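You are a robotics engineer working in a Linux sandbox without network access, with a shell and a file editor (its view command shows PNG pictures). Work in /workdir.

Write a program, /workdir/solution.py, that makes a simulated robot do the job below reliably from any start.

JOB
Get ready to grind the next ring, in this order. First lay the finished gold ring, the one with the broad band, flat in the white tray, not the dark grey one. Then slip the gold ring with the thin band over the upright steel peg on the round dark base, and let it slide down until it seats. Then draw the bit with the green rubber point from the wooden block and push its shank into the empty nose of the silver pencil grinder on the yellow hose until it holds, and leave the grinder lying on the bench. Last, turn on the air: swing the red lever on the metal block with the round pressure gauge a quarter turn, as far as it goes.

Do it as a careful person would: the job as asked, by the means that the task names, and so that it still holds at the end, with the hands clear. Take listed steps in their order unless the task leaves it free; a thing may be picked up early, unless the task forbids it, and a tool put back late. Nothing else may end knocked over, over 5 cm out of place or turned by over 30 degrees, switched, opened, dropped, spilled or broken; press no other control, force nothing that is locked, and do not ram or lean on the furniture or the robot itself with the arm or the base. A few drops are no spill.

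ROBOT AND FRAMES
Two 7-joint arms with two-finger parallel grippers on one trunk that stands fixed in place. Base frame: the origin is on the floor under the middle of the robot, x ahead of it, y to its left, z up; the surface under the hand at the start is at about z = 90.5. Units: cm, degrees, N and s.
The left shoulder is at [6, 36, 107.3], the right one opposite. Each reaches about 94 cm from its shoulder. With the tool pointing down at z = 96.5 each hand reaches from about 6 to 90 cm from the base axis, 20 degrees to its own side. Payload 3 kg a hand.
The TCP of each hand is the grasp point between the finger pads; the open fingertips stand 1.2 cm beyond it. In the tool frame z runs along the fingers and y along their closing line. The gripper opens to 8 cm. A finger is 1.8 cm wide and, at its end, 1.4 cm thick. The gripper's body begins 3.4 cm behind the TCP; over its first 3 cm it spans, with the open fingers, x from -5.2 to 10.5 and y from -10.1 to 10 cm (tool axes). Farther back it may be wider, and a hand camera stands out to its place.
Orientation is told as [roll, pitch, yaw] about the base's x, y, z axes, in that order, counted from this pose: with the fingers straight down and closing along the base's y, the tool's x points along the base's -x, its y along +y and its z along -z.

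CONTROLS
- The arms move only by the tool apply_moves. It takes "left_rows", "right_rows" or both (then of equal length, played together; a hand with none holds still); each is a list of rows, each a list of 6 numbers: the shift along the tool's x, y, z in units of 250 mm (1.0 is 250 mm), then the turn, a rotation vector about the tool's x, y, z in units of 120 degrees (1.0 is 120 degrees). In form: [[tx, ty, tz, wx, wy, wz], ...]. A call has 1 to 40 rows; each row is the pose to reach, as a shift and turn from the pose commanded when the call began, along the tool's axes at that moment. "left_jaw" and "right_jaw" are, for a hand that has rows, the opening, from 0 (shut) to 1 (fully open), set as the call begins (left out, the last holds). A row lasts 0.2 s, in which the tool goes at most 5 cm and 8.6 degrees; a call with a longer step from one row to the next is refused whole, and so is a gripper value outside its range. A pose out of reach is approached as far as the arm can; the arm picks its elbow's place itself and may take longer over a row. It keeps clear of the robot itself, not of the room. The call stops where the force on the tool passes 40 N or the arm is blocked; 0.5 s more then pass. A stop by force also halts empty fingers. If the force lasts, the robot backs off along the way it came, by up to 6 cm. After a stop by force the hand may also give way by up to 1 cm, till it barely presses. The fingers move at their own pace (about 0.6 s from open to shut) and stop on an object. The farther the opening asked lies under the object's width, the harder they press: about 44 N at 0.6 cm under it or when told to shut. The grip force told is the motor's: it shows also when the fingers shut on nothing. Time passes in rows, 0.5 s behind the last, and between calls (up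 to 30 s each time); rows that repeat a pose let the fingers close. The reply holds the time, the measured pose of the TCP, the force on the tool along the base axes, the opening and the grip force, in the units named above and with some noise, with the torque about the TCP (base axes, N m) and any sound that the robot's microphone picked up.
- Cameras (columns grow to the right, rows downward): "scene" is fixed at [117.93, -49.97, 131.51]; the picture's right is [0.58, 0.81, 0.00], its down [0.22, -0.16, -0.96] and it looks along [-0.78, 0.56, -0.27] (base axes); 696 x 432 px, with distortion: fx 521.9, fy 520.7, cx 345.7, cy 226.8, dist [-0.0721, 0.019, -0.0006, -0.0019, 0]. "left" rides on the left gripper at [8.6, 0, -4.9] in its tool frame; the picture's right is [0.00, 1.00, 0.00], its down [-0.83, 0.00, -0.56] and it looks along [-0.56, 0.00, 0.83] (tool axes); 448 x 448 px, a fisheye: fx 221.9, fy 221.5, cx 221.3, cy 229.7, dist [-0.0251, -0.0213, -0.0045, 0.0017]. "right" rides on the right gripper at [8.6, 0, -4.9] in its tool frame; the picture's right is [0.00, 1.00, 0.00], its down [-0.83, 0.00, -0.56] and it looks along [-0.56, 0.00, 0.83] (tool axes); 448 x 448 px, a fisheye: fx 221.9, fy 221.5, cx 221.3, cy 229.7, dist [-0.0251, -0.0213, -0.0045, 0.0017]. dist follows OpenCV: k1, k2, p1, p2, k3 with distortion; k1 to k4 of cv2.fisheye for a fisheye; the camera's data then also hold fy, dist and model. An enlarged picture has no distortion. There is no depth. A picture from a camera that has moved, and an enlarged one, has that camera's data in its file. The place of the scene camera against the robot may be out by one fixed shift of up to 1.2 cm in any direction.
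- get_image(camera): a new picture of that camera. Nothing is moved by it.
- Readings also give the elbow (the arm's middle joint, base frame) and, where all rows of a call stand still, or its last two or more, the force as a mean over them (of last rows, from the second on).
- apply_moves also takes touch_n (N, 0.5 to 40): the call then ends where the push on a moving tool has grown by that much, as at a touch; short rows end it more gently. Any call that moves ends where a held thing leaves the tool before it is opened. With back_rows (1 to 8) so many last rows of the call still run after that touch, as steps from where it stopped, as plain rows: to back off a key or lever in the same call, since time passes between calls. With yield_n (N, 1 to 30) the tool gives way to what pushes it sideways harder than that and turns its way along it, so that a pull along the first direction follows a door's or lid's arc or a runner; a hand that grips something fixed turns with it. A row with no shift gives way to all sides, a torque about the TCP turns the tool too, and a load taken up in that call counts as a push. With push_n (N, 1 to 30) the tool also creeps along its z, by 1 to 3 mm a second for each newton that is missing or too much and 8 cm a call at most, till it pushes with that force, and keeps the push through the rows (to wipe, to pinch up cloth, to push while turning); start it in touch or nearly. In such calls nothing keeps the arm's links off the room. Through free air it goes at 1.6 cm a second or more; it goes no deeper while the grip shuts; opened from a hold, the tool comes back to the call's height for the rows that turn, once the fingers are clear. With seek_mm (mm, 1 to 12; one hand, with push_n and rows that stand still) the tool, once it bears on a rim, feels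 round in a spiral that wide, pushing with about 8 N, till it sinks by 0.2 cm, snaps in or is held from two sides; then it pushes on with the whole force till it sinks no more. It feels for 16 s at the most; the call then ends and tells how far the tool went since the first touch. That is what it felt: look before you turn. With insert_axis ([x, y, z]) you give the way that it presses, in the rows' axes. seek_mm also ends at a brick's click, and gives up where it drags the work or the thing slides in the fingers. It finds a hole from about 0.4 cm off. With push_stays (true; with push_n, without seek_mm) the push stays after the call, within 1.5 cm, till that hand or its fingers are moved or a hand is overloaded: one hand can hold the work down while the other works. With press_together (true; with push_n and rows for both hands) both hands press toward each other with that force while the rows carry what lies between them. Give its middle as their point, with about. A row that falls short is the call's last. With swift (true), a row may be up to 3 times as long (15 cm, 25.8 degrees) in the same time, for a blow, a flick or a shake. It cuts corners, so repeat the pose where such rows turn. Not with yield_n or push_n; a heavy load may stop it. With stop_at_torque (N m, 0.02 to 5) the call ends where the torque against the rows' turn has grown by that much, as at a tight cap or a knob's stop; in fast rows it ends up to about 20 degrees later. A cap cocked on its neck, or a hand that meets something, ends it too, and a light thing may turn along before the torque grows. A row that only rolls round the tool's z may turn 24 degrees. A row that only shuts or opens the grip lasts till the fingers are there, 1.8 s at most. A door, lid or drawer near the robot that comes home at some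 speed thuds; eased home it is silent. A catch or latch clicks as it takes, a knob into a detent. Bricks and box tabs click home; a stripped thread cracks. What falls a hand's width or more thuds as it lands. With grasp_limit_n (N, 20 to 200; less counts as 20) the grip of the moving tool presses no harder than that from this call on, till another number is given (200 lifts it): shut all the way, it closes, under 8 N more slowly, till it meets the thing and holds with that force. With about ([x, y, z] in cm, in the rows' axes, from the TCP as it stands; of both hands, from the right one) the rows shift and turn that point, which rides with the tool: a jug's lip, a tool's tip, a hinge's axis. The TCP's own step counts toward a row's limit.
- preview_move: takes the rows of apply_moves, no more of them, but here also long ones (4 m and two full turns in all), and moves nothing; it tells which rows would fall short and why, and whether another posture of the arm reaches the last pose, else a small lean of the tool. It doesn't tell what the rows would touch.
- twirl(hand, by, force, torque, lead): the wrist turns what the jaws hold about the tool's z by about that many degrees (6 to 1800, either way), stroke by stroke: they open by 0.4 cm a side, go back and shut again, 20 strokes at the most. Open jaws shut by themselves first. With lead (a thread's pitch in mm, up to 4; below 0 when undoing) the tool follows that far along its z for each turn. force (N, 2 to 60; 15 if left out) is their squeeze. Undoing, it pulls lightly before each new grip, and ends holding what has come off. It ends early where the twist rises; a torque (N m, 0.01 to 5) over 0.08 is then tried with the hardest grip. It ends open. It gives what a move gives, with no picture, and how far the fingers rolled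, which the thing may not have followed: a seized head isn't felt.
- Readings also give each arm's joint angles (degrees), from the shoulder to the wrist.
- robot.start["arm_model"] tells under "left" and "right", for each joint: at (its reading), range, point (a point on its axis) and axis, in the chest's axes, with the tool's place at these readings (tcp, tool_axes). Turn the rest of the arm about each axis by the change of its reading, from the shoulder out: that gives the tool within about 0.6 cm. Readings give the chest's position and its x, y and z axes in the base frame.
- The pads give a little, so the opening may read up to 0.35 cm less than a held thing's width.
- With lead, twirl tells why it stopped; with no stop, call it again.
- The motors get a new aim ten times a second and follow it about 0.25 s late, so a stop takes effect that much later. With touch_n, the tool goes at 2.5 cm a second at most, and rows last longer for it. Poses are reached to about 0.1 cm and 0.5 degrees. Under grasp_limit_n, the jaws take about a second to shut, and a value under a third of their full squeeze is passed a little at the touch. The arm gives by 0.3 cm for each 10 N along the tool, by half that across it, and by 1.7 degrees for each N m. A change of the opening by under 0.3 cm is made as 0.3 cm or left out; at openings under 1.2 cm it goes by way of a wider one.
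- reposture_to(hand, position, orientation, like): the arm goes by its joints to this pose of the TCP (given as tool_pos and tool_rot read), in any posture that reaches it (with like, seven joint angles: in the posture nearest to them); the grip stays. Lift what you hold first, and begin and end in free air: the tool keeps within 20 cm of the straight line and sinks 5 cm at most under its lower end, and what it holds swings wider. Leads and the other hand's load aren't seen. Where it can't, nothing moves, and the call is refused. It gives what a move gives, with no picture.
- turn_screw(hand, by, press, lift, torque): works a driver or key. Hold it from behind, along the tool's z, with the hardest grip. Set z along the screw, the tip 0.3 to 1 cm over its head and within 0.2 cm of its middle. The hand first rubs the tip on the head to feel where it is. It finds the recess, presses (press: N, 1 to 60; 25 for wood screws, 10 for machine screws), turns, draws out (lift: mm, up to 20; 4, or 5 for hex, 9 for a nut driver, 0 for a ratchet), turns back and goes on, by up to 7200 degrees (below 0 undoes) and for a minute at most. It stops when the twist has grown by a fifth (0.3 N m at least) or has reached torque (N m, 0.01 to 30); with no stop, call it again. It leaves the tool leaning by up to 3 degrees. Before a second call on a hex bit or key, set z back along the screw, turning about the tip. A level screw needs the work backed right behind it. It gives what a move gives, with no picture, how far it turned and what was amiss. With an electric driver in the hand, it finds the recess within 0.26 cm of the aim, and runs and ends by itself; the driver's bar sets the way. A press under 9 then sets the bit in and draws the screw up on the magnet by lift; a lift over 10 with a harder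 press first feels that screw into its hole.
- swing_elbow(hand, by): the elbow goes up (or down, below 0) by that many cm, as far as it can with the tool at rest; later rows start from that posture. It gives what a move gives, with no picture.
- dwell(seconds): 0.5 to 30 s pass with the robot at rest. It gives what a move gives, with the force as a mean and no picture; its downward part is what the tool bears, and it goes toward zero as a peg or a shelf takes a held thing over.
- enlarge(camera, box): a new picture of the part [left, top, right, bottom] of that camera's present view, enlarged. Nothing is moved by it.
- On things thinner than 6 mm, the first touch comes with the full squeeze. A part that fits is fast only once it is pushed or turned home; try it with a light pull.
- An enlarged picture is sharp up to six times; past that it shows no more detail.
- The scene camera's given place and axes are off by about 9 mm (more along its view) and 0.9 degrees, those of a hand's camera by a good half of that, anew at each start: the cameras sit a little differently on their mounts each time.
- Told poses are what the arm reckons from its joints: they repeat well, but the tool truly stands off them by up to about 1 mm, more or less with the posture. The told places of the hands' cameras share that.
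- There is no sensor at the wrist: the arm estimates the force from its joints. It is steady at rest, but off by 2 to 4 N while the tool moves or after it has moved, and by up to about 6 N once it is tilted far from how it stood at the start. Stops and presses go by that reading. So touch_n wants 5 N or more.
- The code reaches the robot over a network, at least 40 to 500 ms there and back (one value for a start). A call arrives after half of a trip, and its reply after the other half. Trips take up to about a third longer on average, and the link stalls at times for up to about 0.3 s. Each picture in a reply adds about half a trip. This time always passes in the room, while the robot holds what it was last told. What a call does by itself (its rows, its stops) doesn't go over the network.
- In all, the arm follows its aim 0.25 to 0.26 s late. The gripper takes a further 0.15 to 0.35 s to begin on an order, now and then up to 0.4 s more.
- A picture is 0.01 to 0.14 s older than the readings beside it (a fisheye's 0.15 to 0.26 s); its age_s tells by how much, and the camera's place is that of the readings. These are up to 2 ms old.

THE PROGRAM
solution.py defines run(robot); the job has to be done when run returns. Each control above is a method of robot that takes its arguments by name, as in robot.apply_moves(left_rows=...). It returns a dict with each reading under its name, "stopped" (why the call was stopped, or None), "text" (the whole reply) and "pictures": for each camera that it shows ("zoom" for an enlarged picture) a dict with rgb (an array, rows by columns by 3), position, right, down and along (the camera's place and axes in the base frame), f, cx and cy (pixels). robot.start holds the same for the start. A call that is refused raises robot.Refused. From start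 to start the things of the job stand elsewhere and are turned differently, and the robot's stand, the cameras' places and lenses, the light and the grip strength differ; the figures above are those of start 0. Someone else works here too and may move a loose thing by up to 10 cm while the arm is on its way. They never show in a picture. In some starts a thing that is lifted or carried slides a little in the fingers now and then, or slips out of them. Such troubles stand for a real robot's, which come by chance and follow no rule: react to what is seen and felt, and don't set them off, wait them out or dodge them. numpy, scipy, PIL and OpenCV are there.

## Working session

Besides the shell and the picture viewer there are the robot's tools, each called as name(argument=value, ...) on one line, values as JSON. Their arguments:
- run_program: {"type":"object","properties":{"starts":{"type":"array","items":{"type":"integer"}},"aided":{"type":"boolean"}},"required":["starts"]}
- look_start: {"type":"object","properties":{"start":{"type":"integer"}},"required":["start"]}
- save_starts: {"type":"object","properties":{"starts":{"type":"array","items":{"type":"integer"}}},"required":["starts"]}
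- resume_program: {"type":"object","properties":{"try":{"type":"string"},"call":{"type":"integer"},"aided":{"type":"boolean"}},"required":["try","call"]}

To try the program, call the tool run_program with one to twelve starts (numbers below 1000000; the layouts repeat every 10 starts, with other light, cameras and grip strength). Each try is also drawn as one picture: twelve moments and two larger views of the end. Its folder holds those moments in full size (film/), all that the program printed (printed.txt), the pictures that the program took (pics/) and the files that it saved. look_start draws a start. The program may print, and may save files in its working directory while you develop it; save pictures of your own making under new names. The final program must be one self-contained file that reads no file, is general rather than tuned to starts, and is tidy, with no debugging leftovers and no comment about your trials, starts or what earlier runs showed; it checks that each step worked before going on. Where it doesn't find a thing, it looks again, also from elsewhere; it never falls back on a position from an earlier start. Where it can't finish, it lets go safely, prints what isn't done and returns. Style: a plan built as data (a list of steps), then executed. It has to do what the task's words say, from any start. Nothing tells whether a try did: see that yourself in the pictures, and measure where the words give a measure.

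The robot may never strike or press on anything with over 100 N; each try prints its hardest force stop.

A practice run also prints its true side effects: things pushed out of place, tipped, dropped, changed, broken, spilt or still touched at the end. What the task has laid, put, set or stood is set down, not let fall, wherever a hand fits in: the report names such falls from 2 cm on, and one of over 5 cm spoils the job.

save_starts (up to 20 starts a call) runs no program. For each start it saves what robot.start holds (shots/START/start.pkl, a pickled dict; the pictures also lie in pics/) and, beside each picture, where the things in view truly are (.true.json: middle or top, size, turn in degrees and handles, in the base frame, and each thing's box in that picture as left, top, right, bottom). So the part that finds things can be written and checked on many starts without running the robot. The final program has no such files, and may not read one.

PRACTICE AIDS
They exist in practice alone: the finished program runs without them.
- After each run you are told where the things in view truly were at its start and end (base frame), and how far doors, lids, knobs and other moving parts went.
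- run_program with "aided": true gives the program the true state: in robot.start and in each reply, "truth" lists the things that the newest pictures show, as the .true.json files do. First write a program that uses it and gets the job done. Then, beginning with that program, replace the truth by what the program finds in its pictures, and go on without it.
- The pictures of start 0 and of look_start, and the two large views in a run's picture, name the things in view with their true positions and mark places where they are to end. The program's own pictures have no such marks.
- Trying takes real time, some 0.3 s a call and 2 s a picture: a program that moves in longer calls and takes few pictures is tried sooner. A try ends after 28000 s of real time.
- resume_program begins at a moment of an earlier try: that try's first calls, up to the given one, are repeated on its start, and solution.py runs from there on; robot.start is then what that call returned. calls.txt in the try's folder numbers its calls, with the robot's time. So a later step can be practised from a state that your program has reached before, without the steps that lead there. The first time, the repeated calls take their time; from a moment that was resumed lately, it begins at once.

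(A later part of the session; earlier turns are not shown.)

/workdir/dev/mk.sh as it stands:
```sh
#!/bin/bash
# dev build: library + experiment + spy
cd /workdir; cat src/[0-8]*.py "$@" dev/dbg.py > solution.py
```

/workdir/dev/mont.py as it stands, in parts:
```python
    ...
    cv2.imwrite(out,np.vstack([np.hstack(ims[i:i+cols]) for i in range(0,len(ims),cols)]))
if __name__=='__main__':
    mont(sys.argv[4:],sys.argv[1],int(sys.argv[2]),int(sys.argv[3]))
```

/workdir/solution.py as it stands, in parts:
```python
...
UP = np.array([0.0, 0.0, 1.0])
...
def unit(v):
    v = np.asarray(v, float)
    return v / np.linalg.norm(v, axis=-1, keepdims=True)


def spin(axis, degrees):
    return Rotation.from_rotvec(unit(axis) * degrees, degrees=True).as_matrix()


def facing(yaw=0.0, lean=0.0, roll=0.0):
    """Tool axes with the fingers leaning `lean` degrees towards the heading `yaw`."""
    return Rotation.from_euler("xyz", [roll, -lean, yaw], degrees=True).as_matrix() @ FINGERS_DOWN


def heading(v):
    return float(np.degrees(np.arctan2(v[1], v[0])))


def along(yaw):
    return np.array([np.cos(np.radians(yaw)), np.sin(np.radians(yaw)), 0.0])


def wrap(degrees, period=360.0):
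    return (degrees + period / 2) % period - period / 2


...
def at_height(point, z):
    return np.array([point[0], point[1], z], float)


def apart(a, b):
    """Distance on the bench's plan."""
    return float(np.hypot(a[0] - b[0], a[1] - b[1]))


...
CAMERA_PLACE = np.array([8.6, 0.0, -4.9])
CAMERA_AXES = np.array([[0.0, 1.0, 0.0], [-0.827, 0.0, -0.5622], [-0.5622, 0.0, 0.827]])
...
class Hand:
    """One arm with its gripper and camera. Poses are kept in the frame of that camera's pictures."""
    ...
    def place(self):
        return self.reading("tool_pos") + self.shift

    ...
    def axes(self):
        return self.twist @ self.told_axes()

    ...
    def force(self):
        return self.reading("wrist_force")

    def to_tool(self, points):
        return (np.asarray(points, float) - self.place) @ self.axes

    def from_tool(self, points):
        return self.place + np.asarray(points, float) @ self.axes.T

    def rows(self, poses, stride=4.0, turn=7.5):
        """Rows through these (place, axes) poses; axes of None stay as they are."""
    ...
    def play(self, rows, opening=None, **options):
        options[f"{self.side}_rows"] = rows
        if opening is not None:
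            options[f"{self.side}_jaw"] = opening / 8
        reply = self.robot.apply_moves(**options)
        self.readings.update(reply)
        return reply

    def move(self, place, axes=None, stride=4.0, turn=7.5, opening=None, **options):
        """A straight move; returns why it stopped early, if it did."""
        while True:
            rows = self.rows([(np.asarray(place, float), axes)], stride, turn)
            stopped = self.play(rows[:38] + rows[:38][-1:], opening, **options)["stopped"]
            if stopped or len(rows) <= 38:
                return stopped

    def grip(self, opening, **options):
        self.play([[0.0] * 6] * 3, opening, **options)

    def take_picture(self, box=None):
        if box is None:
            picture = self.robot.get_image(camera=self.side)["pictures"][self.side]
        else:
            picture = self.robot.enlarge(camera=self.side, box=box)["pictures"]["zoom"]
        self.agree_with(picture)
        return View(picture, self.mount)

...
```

```bash
cd /workdir
cat > dev/e9.py <<'E'
def aim(point, axes, distance, up=8.0):
    """TCP place from which the camera sees the point `up` degrees above its picture's middle."""
    right, down, ahead = CAMERA_AXES @ axes.T
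    ray = np.cos(np.radians(up)) * ahead - np.sin(np.radians(up)) * down
    return np.asarray(point, float) - ray * distance - axes @ CAMERA_PLACE

def clearance(place, yaw, post):
    x, y, _ = np.abs((post - place) @ facing(yaw)) * [np.sign((post - place) @ facing(yaw)[:, 0]), 1, 1]
    body = np.hypot(max(abs(x) - 5.2, 0), max(y - 10, 0))
    cam = np.hypot(max(x - 10.5, -x, 0), max(y - 2.5, 0))
    return min(body, cam)

def run0(robot):
    rd=dict(robot.start); L=Hand(robot,'left',rd); R=Hand(robot,'right',rd); T=robot.truth; say=robot.say
    shots=[]
    def keep(tag,h,v):
        shots.append(dict(tag=tag,side=h.side,pic=v.picture,truth=robot.log[-1][2].get('truth'),place=h.place,axes=h.axes,width=h.width)); return v
    def fish(tag,h): return keep(tag,h,h.take_picture())
    def look(tag,h,p,r): return keep(tag,h,h.look(np.array(p,float),r))
    def go(h,p,A=None,**k):
        st=h.move(p,A,**k); e=np.linalg.norm(h.place-p)
        if not st and e>.35: print('short',h.side,np.round(p,1),round(e,1))
        return st
    def tc(n): return np.array(T[n]['centre'],float)
    def calib(h,c):
        c=np.array(c,float)
        for (yaw,lean,roll),dist in (((-70,0,0),24),((-30,-30,0),22),((0,-5,22),25),((0,-15,0),32),((0,12,0),26),((0,-5,-22),25),((70,0,0),24)):
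            A=facing(yaw,lean,roll); go(h,aim(c,A,dist),A); keep('cal',h,h.take_picture([106,85,336,315]))
    try:
        go(R,[42,-34,122],facing(0))
        for p in ([44,44,116],[44,20,116],[44,-2,116],[64,12,116]):
            go(L,p,facing(0,-10 if p[0]<50 else 0)); fish('survey',L)
        calib(L,[54,20,90.5])
        for name in ('broad cast ring','rough ring'):
            for attempt in range(4):
                go(L,at_height(L.place,max(L.place[2],102)))
                c=tc(name); go(L,at_height(c,102),facing(0),opening=3.4); look('ring_hi:'+name,L,c,2.5); fish('ring_fish',L)
                if apart(c,tc(name))>.5: print('moved',name,c,tc(name),'at hi'); continue
                peg=tc('steel ring peg')
                yaw=max(range(-90,91,10),key=lambda y:min(clearance(c,y,peg),3)*3-max(abs(wrap(y-T[name]['yaw'],180))-20,0)/10-abs(y)/200)
                go(L,at_height(c,102),facing(yaw)); go(L,at_height(c,95)); look('ring_lo:'+name,L,c,2)
                if apart(c,tc(name))>.5: print('moved',name,c,tc(name),'at lo'); fish('ring_fish',L); continue
                go(L,at_height(c,92.6),stride=1.5); L.move(at_height(c,91.2),stride=.25,touch_n=5); L.move(L.place+UP*.1)
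                L.grip(0); w=L.width
                go(L,at_height(c,95),stride=1); look('ring_hand:'+name,L,L.from_tool([0,0,1.1]),1.9); o1=L.to_tool(tc(name))
                go(L,at_height(c,102),stride=2)
                if L.width<1: print('lost on lift',name,w,L.width,rd.get('heard')); fish('lost',L); continue
                if name[0]=='b':
                    for k in range(3):
                        t=np.array(T['white ring tray.top']['top']); yaw=max(range(-60,61,10),key=lambda y:min(clearance(t,y,peg),3)*3-abs(y)/200)
                        go(L,at_height(t,102),facing(yaw),stride=2.5); heard=rd.pop('heard',None); look('tray',L,t,10); fish('tray_fish',L)
                        if apart(t,T['white ring tray.top']['top'])<1: break
                        print('moved tray',t,T['white ring tray.top']['top'])
                    look('ring_hand:'+name,L,L.from_tool([0,0,1.1]),1.9)
                    if L.width<1: print('lost',name,heard,T[name]); fish('lost',L); continue
                    o2=L.to_tool(tc(name)); 
                    if np.linalg.norm(o2-o1)>.15: print('slid',name,o1,o2,T[name]['tilt'])
                    go(L,at_height(t,93.6),stride=2); L.move(at_height(t,91.4),stride=.25,touch_n=5)
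                    L.grip(3.2); go(L,at_height(t,102)); look('tray',L,t,10); look('ring_tray',L,t,2.5); break
                else:
                    for k in range(3):
                        t=np.array(T['steel ring peg.top']['top'])
                        go(L,at_height(t,102),facing(40),stride=2.5); heard=rd.pop('heard',None); look('peg',L,at_height(t,93.5),6); fish('peg_fish',L)
                        if apart(t,T['steel ring peg.top']['top'])<.5: break
                        print('moved peg',t,T['steel ring peg.top']['top'])
                    go(L,at_height(t,102),facing(-30)); look('peg',L,at_height(t,93.5),6)
                    look('ring_hand:'+name,L,L.from_tool([0,0,1.1]),1.9)
                    if L.width<1: print('lost',name,heard,T[name]); fish('lost',L); continue
                    o2=L.to_tool(tc(name))
                    if np.linalg.norm(o2-o1)>.15: print('slid',name,o1,o2,T[name]['tilt'])
                    t=L.place+at_height(t-tc(name),0); go(L,at_height(t,100.8)); go(L,at_height(t,100.8)); look('ring_peg_top',L,L.from_tool([0,0,1.6]),1.9)
                    st=L.move(at_height(t,97.2),stride=.3,touch_n=6)
                    if st: print('peg touch',L.place)
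                    L.grip(3.2); go(L,at_height(t,101.5)); look('ring_peg',L,at_height(t,95.3),2); look('peg',L,at_height(t,93.5),6); break
        # bit
        name='green rubber point'
        for k in range(3):
            head=tc(name)+[.1,0,1.3]; yaw=heading(head-[6,36,0])
            go(L,at_height(L.place,104))
            for dy in (-35,35):
                A=facing(yaw+dy,15); go(L,head+[-3,0,8],A,opening=2.5); look('bit',L,head,3)
            A=facing(yaw,22); go(L,head+[0,0,3.5],A); look('bit',L,head,2.5); fish('bit_fish',L)
            if apart(head,tc(name))<.5: break
            print('moved bit',head,tc(name))
        go(L,head,stride=1); go(L,head); look('bit_open',L,head,2.2); L.grip(0); look('bit_gripped',L,head,2.2)
        go(L,head+[.1,0,3],stride=.5); look('bit_hand',L,L.from_tool([.45,0,1.1]),2.6); o1=L.to_tool(tc(name)); print('bit',L.width,o1.round(2),T[name]['tilt'])
        s_tool=A.T@-UP; s_tool[1]=0; s_tool=unit(s_tool)
        go(L,head+[-2,2,9]); go(L,[56,32,104],stride=3); look('bit_hand',L,L.from_tool([.45,0,1.1]),2.6)
        if L.width<.3: print('lost bit',rd.get('heard'),T[name]); fish('lost',L)
        # grinder
        go(R,[50,-16,116],facing(0,-5)); fish('survey',R); calib(R,[52,-16,90.5])
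        for k in range(3):
            c=T['knurled throttle collar']; d=unit(c['axis']); g=np.array(c['pivot'])+d*8.2; G=facing(heading(d),np.degrees(np.arcsin(d[2])))
            A=facing(heading(d)+50,-10); go(R,g+[2,2,17],A,opening=3.4); look('grinder',R,g,10); 
            A=facing(heading(d),-15); go(R,g+[2,0,15],A); look('grinder',R,g,10); fish('grinder_fish',R)
            go(R,g+[0,0,5],G); look('grinder_lo',R,g,7); fish('grinder_fish',R)
            if apart(c['pivot'],T['knurled throttle collar']['pivot'])<.5: break
            print('moved grinder')
        go(R,g+[0,0,1.5],stride=1.5); R.move(g+[0,0,.2],stride=.3,touch_n=6); R.grip(0); rest=R.place
        go(R,g+[0,0,6],stride=1.5); look('grinder_hand',R,R.place,6)
        G2=facing(90,35); g2=at_height(g+[-2.2,2.2,0],102.3); go(R,g2,G2,stride=1.5,turn=5); fish('grinder_up',R); look('grinder_hand',R,R.place,6)
        if R.width<1: print('lost grinder',rd.get('heard'))
        def nose():
            c=T['knurled throttle collar']; d=unit(c['axis']); return (np.array(c['pivot'])+d*15+tc('pencil air grinder')+d*7.5+np.array(c['centre'])+d*9.8)/3,d
        def frame(a,b): b=unit(b-a*(a@b)); return np.stack([a,b,np.cross(a,b)],1)
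        N,d=nose()
        def pose(stand,roll=0):
            B=spin(d,roll)@frame(-d,-UP)@frame(s_tool,np.array([0,1.,0])).T
            return N+d*stand-B@tip,B
        tip=o1*[1,0,1]+s_tool*2.05
        if L.width>.3 and R.width>1:
            go(L,*pose(9),stride=3)
            for stand,roll in ((3,0),(2,-25),(2,25),(1,0)):
                go(L,*pose(stand,roll),stride=2); look('nose',L,N-d*.8,2.2)
                look('bit_hand',L,L.from_tool([.45,0,1.1]),2.6)
                if stand==3: fish('nose_fish',L)
            o2=L.to_tool(tc(name))
            if np.linalg.norm(o2-o1)>.2: print('slid bit',o1,o2,T[name]['tilt'])
            N,d=nose(); dl=N+d*3.05-tc(name); p=L.place+dl; go(L,p); go(L,p); look('nose',L,N-d*.4,2.2)
            gap=lambda:(L.place-R.place)@d
            g0=gap(); st=L.move(p-d*1.8,stride=.12,touch_n=6); g1=gap(); look('nose_touch',L,N,2.2)
            r=L.play([[0.]*6]*3,push_n=20,seek_mm=3,insert_axis=(-d@L.axes).tolist())
            print('insert',round(g0-g1,2),round(g0-gap(),2),r.get('heard'),(r['stopped'] or '')[28:60],(L.force@d).round(1)); look('nose_in',L,N,2.6)
            L.move(L.place+d*.1*max(L.force@d-1,0)); L.grip(1.8); go(L,L.place+d*3.5,stride=1); look('nose_done',L,N+d*.8,3.2); go(L,L.place+d*6); go(L,[52,34,112],facing(0))
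        go(R,rest+[0,0,5],G,stride=1.5,turn=5); go(R,rest+[0,0,1.2],stride=1); R.move(rest-UP*.6,stride=.25,touch_n=6); print('down',(R.place-rest).round(2))
        R.grip(3.4); go(R,rest+[0,0,8]); go(R,g+[3,0,15],facing(heading(-G[:,0]),-15)); look('grinder_done',R,g+[2,0,0],11)
        # lever
        c=np.array(T['red air cock']['pivot']); c[2]=96.8
        A=spin([0,1,0],-4)@spin([1,0,0],12)@facing(-90)
        def tcp(th,gap=0.): return at_height(c+4.2*along(th-90)-(0.45+gap)*along(th)-np.array([1.4,.9,0]),96.1)-A[:,2]*1.25
        go(R,c+[-6,4,12],facing(-20),opening=0); look('lever',R,c+[0,-2,0],5); fish('lever_fish',R)
        go(R,tcp(0,.8)+[-1,0,9],A); look('lever',R,c+[0,-2,0],5)
        go(R,tcp(0,.8)+[0,0,2.5],stride=2); look('lever',R,c+[0,-2,0],5)
        R.move(tcp(0,.8),stride=.5,touch_n=8)
        R.play(R.rows([(tcp(t),None) for t in range(0,81,10)],stride=.5),touch_n=20); R.move(tcp(90,-.6),stride=.1,touch_n=10)
        R.move(tcp(90,.6),stride=1); go(R,R.place+[-1,0,8]); look('lever_done',R,c+[2,0,0],5)
        go(R,c+[-8,4,12],facing(-45)); look('lever_done',R,c+[2,0,0],5); go(R,[46,-22,120],facing(0))
    finally:
        pickle.dump(shots,open('shots.pkl','wb')); robot.log.clear()
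E
dev/mk.sh dev/e9.py; python3 -c "import ast;ast.parse(open('solution.py').read())"
```

```text
(no output)
```

run_program(starts=[20], aided=true)

```text
start 20: the program ran to its end; ended at 215 s after 175 calls; force stops 0; side effects: none; picture: runs/013_start20/film.png
truly, at the start (base frame, cm): broad cast ring middle [56.2, 8.3, 90.8], turned -55.0 degrees; white ring tray top [50.7, 46.3, 90.8], turned 179.0 degrees; rough ring middle [60.1, 21.9, 90.7], turned -97.0 degrees; steel ring peg top [48.2, -7.0, 94.4], turned 179.0 degrees; pencil air grinder middle [62.5, -5.2, 91.5], turned 79.0 degrees; red air cock middle [69.0, -28.8, 96.7], turned to 0.0 degrees (shut 0.0, open 90.0); steel ring peg middle [48.2, -7.0, 94.7], turned 179.0 degrees; wooden ring stick middle [66.8, 31.0, 91.6], turned 94.0 degrees; knurled throttle collar middle [60.2, -5.1, 91.4], turned to 0.0 degrees (shut 0.0, open 90.0); red rouge bar middle [75.0, 24.0, 91.6], turned 100.0 degrees; yellow grinder hose middle [71.6, -17.0, 91.9]; cotton polishing mop middle [71.0, -45.6, 102.0], turned to 0.0 degrees (shut 0.0, open 360.0); white felt bob middle [81.0, 15.0, 93.5], turned 90.0 degrees; white ring tray middle [50.7, 46.3, 91.3], turned 179.0 degrees
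truly, at the end (base frame, cm): broad cast ring middle [50.6, 46.1, 91.2], turned 17.0 degrees; white ring tray top [50.7, 46.3, 90.8], turned 179.0 degrees; rough ring middle [48.1, -7.0, 95.4], turned 162.0 degrees; steel ring peg top [48.2, -7.0, 94.4], turned 179.0 degrees; pencil air grinder middle [62.3, -5.0, 91.5], turned 79.0 degrees; red air cock middle [70.8, -27.0, 96.7], turned to 90.0 degrees (shut 0.0, open 90.0); white ring tray middle [50.7, 46.3, 91.3], turned 179.0 degrees; wooden ring stick middle [66.8, 31.0, 91.6], turned 94.0 degrees; steel ring peg middle [48.2, -7.0, 94.7], turned 179.0 degrees; red rouge bar middle [75.0, 24.0, 91.6], turned 100.0 degrees; yellow polishing cloth middle [75.2, 45.2, 90.6], its own corners [[84.0, 36.8, 90.6], [83.6, 53.5, 90.7], [66.9, 53.3, 90.8], [67.2, 36.7, 90.6]], 100% lying open; knurled throttle collar middle [60.0, -5.0, 91.4], turned to 0.0 degrees (shut 0.0, open 90.0); yellow grinder hose middle [71.9, -16.9, 91.7]; cotton polishing mop middle [71.0, -45.6, 102.0], turned to 0.0 degrees (shut 0.0, open 360.0); white felt bob middle [81.0, 15.0, 93.5], turned 90.0 degrees; blow gun trigger middle [67.2, 3.7, 91.4], turned to -0.0 degrees (shut 0.0, open 14.0)
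truly, parts that move: red air cock turns from 0 (shut) to 90 (open) degrees: 0 at the start, 0 to 90 on the way, 90 at the end; knurled throttle collar turns from 0 (shut) to 90 (open) degrees: 0 at the start, 0 to 0 on the way, 0 at the end; cotton polishing mop turns from 0 (shut) to 360 (open) degrees: 0 at the start, 0 to 0 on the way, 0 at the end; vice jaw slides from 0 (shut) to 80 (open) mm: -0 at the start, -0 to -0 on the way, -0 at the end; vice screw bar turns from 0 (shut) to 200 (open) degrees: -0 at the start, -0 to -0 on the way, -0 at the end; blow gun trigger turns from 0 (shut) to 14 (open) degrees: -0 at the start, -0 to -0 on the way, -0 at the end; bench scale tare button slides from 0 (shut) to 2 (open) mm: -0 at the start, -0 to -0 on the way, -0 at the end; press ram slides from 0 (shut) to 42 (open) mm: 0 at the start, 0 to 0 on the way, 0 at the end
slid rough ring [ 0.01  -0.072  1.181] [-0.225 -0.137  1.154] 1
bit 0.53 [ 0.66 -0.22  1.33] 2
insert 0.98 2.17 snap : it sank and bears again, or is 1.8
down [ 0.06  0.02 -0.02]
```

View /workdir/runs/013_start20/film.png

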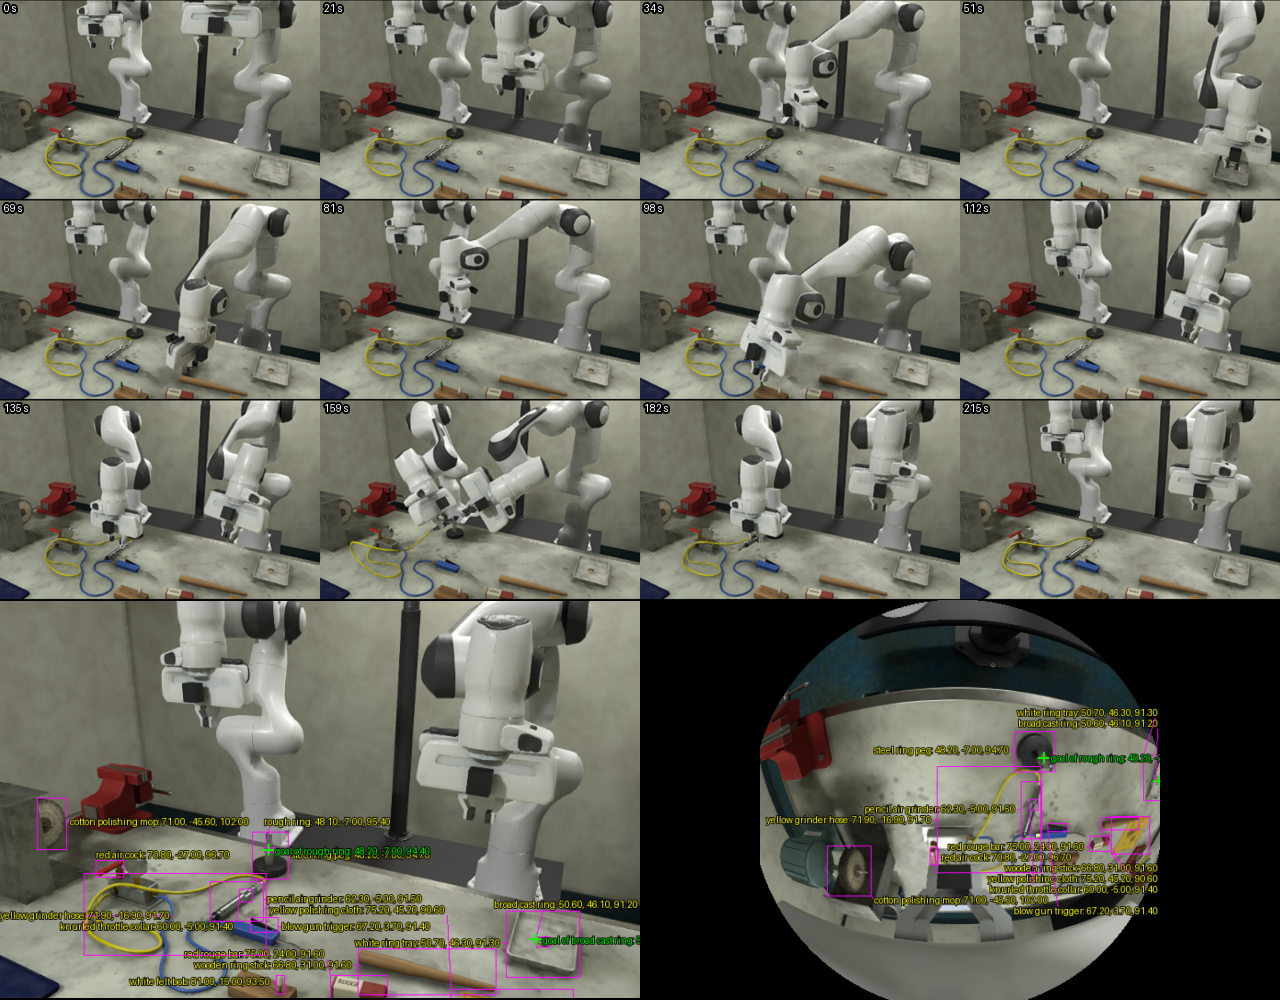

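```bash
cd /workdir; cat > dev/show.py <<'E'
import sys,pickle,cv2,numpy as np,glob,re
def sheet(items,out='v/a.png',cols=8,size=200):
    ims=[]
    for lab,im in items:
        im=np.ascontiguousarray(im if im.ndim==3 else np.dstack([im]*3)); s=size/max(im.shape[:2]); im=cv2.resize(im[...,::-1],None,fx=s,fy=s,interpolation=cv2.INTER_AREA if s<1 else cv2.INTER_CUBIC)
        im=cv2.copyMakeBorder(im,0,size-im.shape[0],0,size-im.shape[1],0); cv2.putText(im,str(lab),(2,11),0,0.4,(0,255,255),1); ims.append(im)
    while len(ims)%cols: ims.append(np.zeros_like(ims[0]))
    cv2.imwrite(out,np.vstack([np.hstack(ims[i:i+cols]) for i in range(0,len(ims),cols)]))
if __name__=='__main__':
    items=[]
    for d in sorted(glob.glob(sys.argv[1])):
        for i,s in enumerate(pickle.load(open(d+'/shots.pkl','rb'))):
            if re.match(sys.argv[2],s['tag']): items.append((f"{d.split('start')[-1]}.{i} {s['tag'][:16]}",s['pic']['rgb']))
    sheet(items,cols=int(sys.argv[3]),size=int(sys.argv[4]))
E
python3 dev/show.py runs/013_start20 . 10 170
```

```text
(no output)
```

View /workdir/v/a.png

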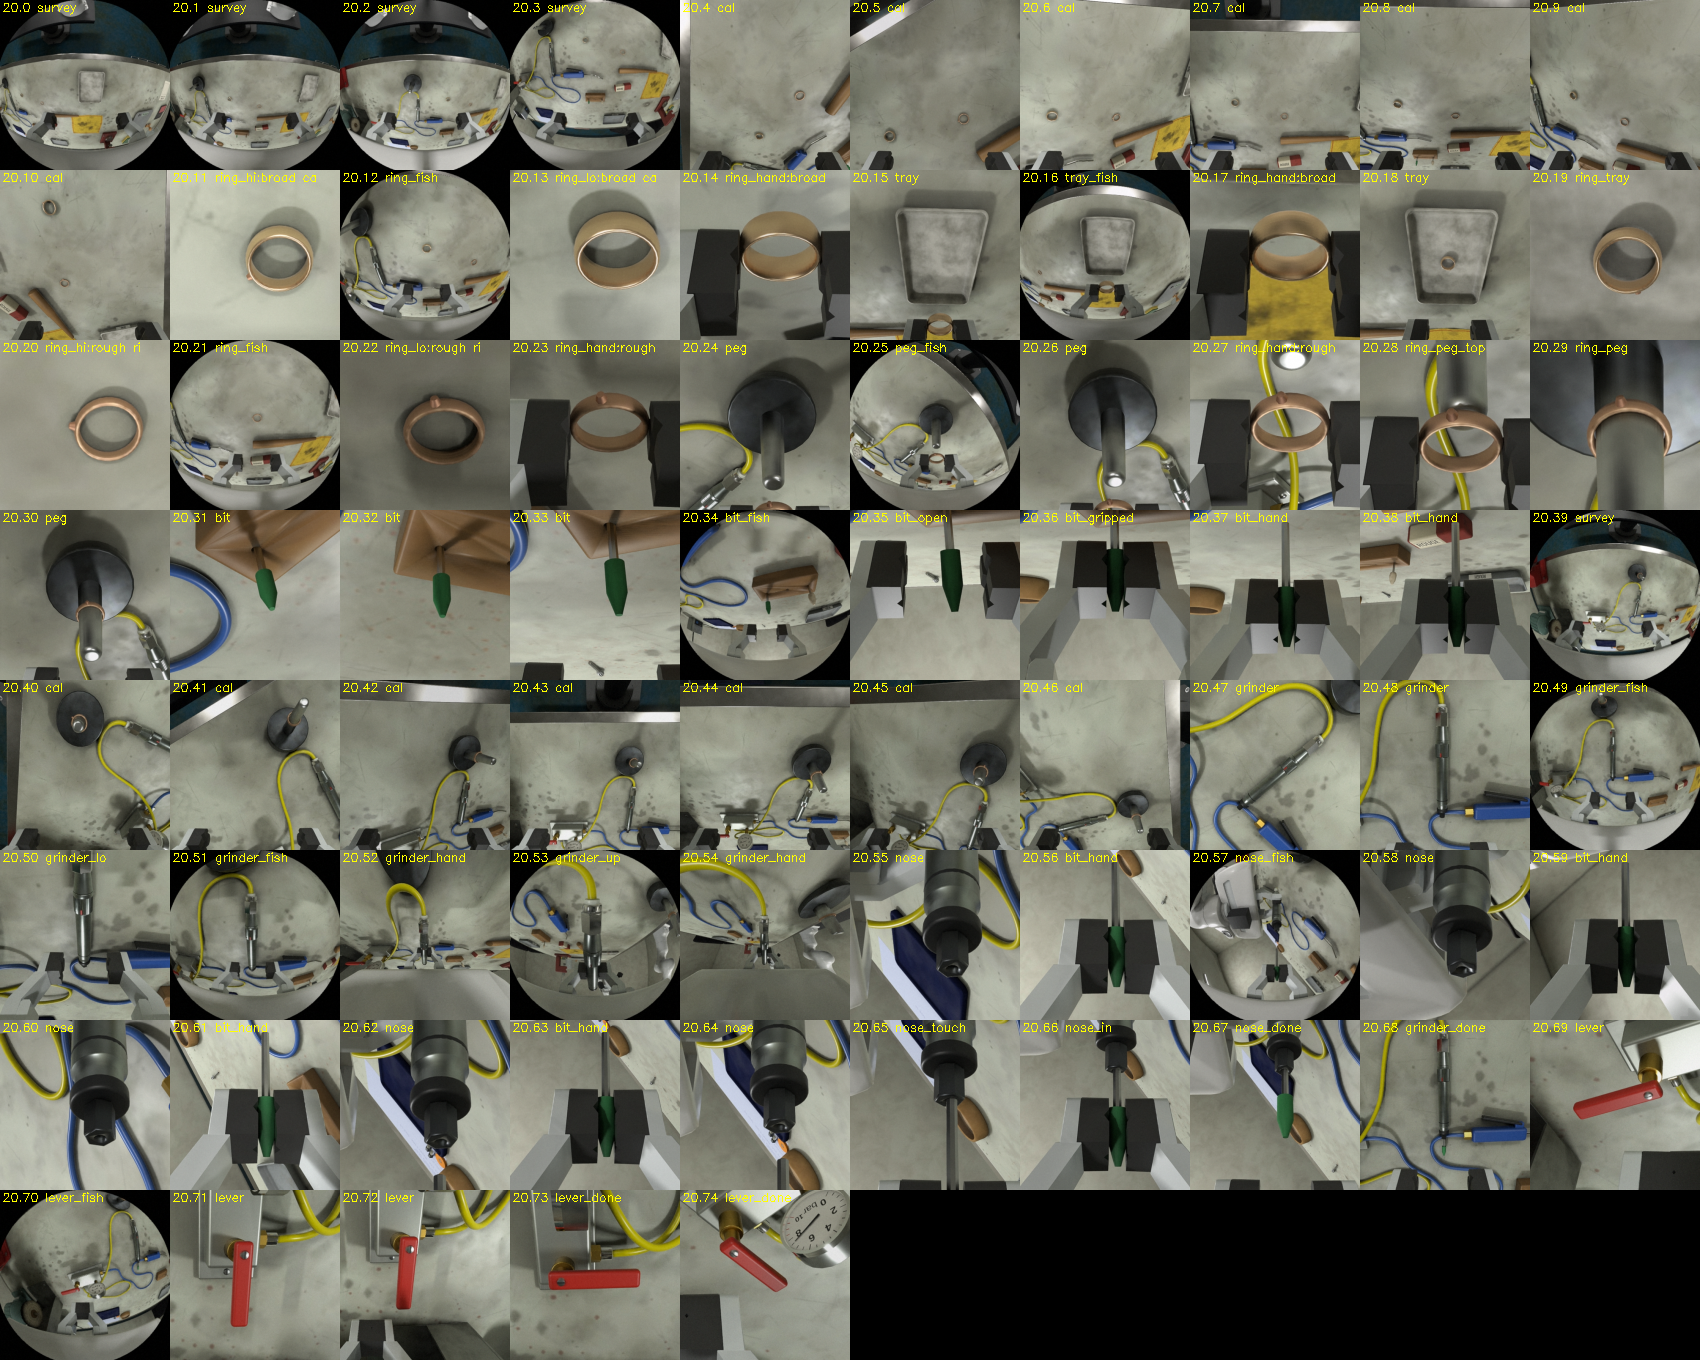

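```bash
cd /workdir; sed -i 's/L.from_tool(\[.45,0,1.1\]),2.6/L.from_tool([.6,0,1.5]),3.0/g' dev/e9.py; sed -i "s/; print('bit',L.width,o1.round(2),T\[name\]\['tilt'\])//; s/; print('down',(R.place-rest).round(2))//" dev/e9.py; dev/mk.sh dev/e9.py
```

```text
(no output)
```

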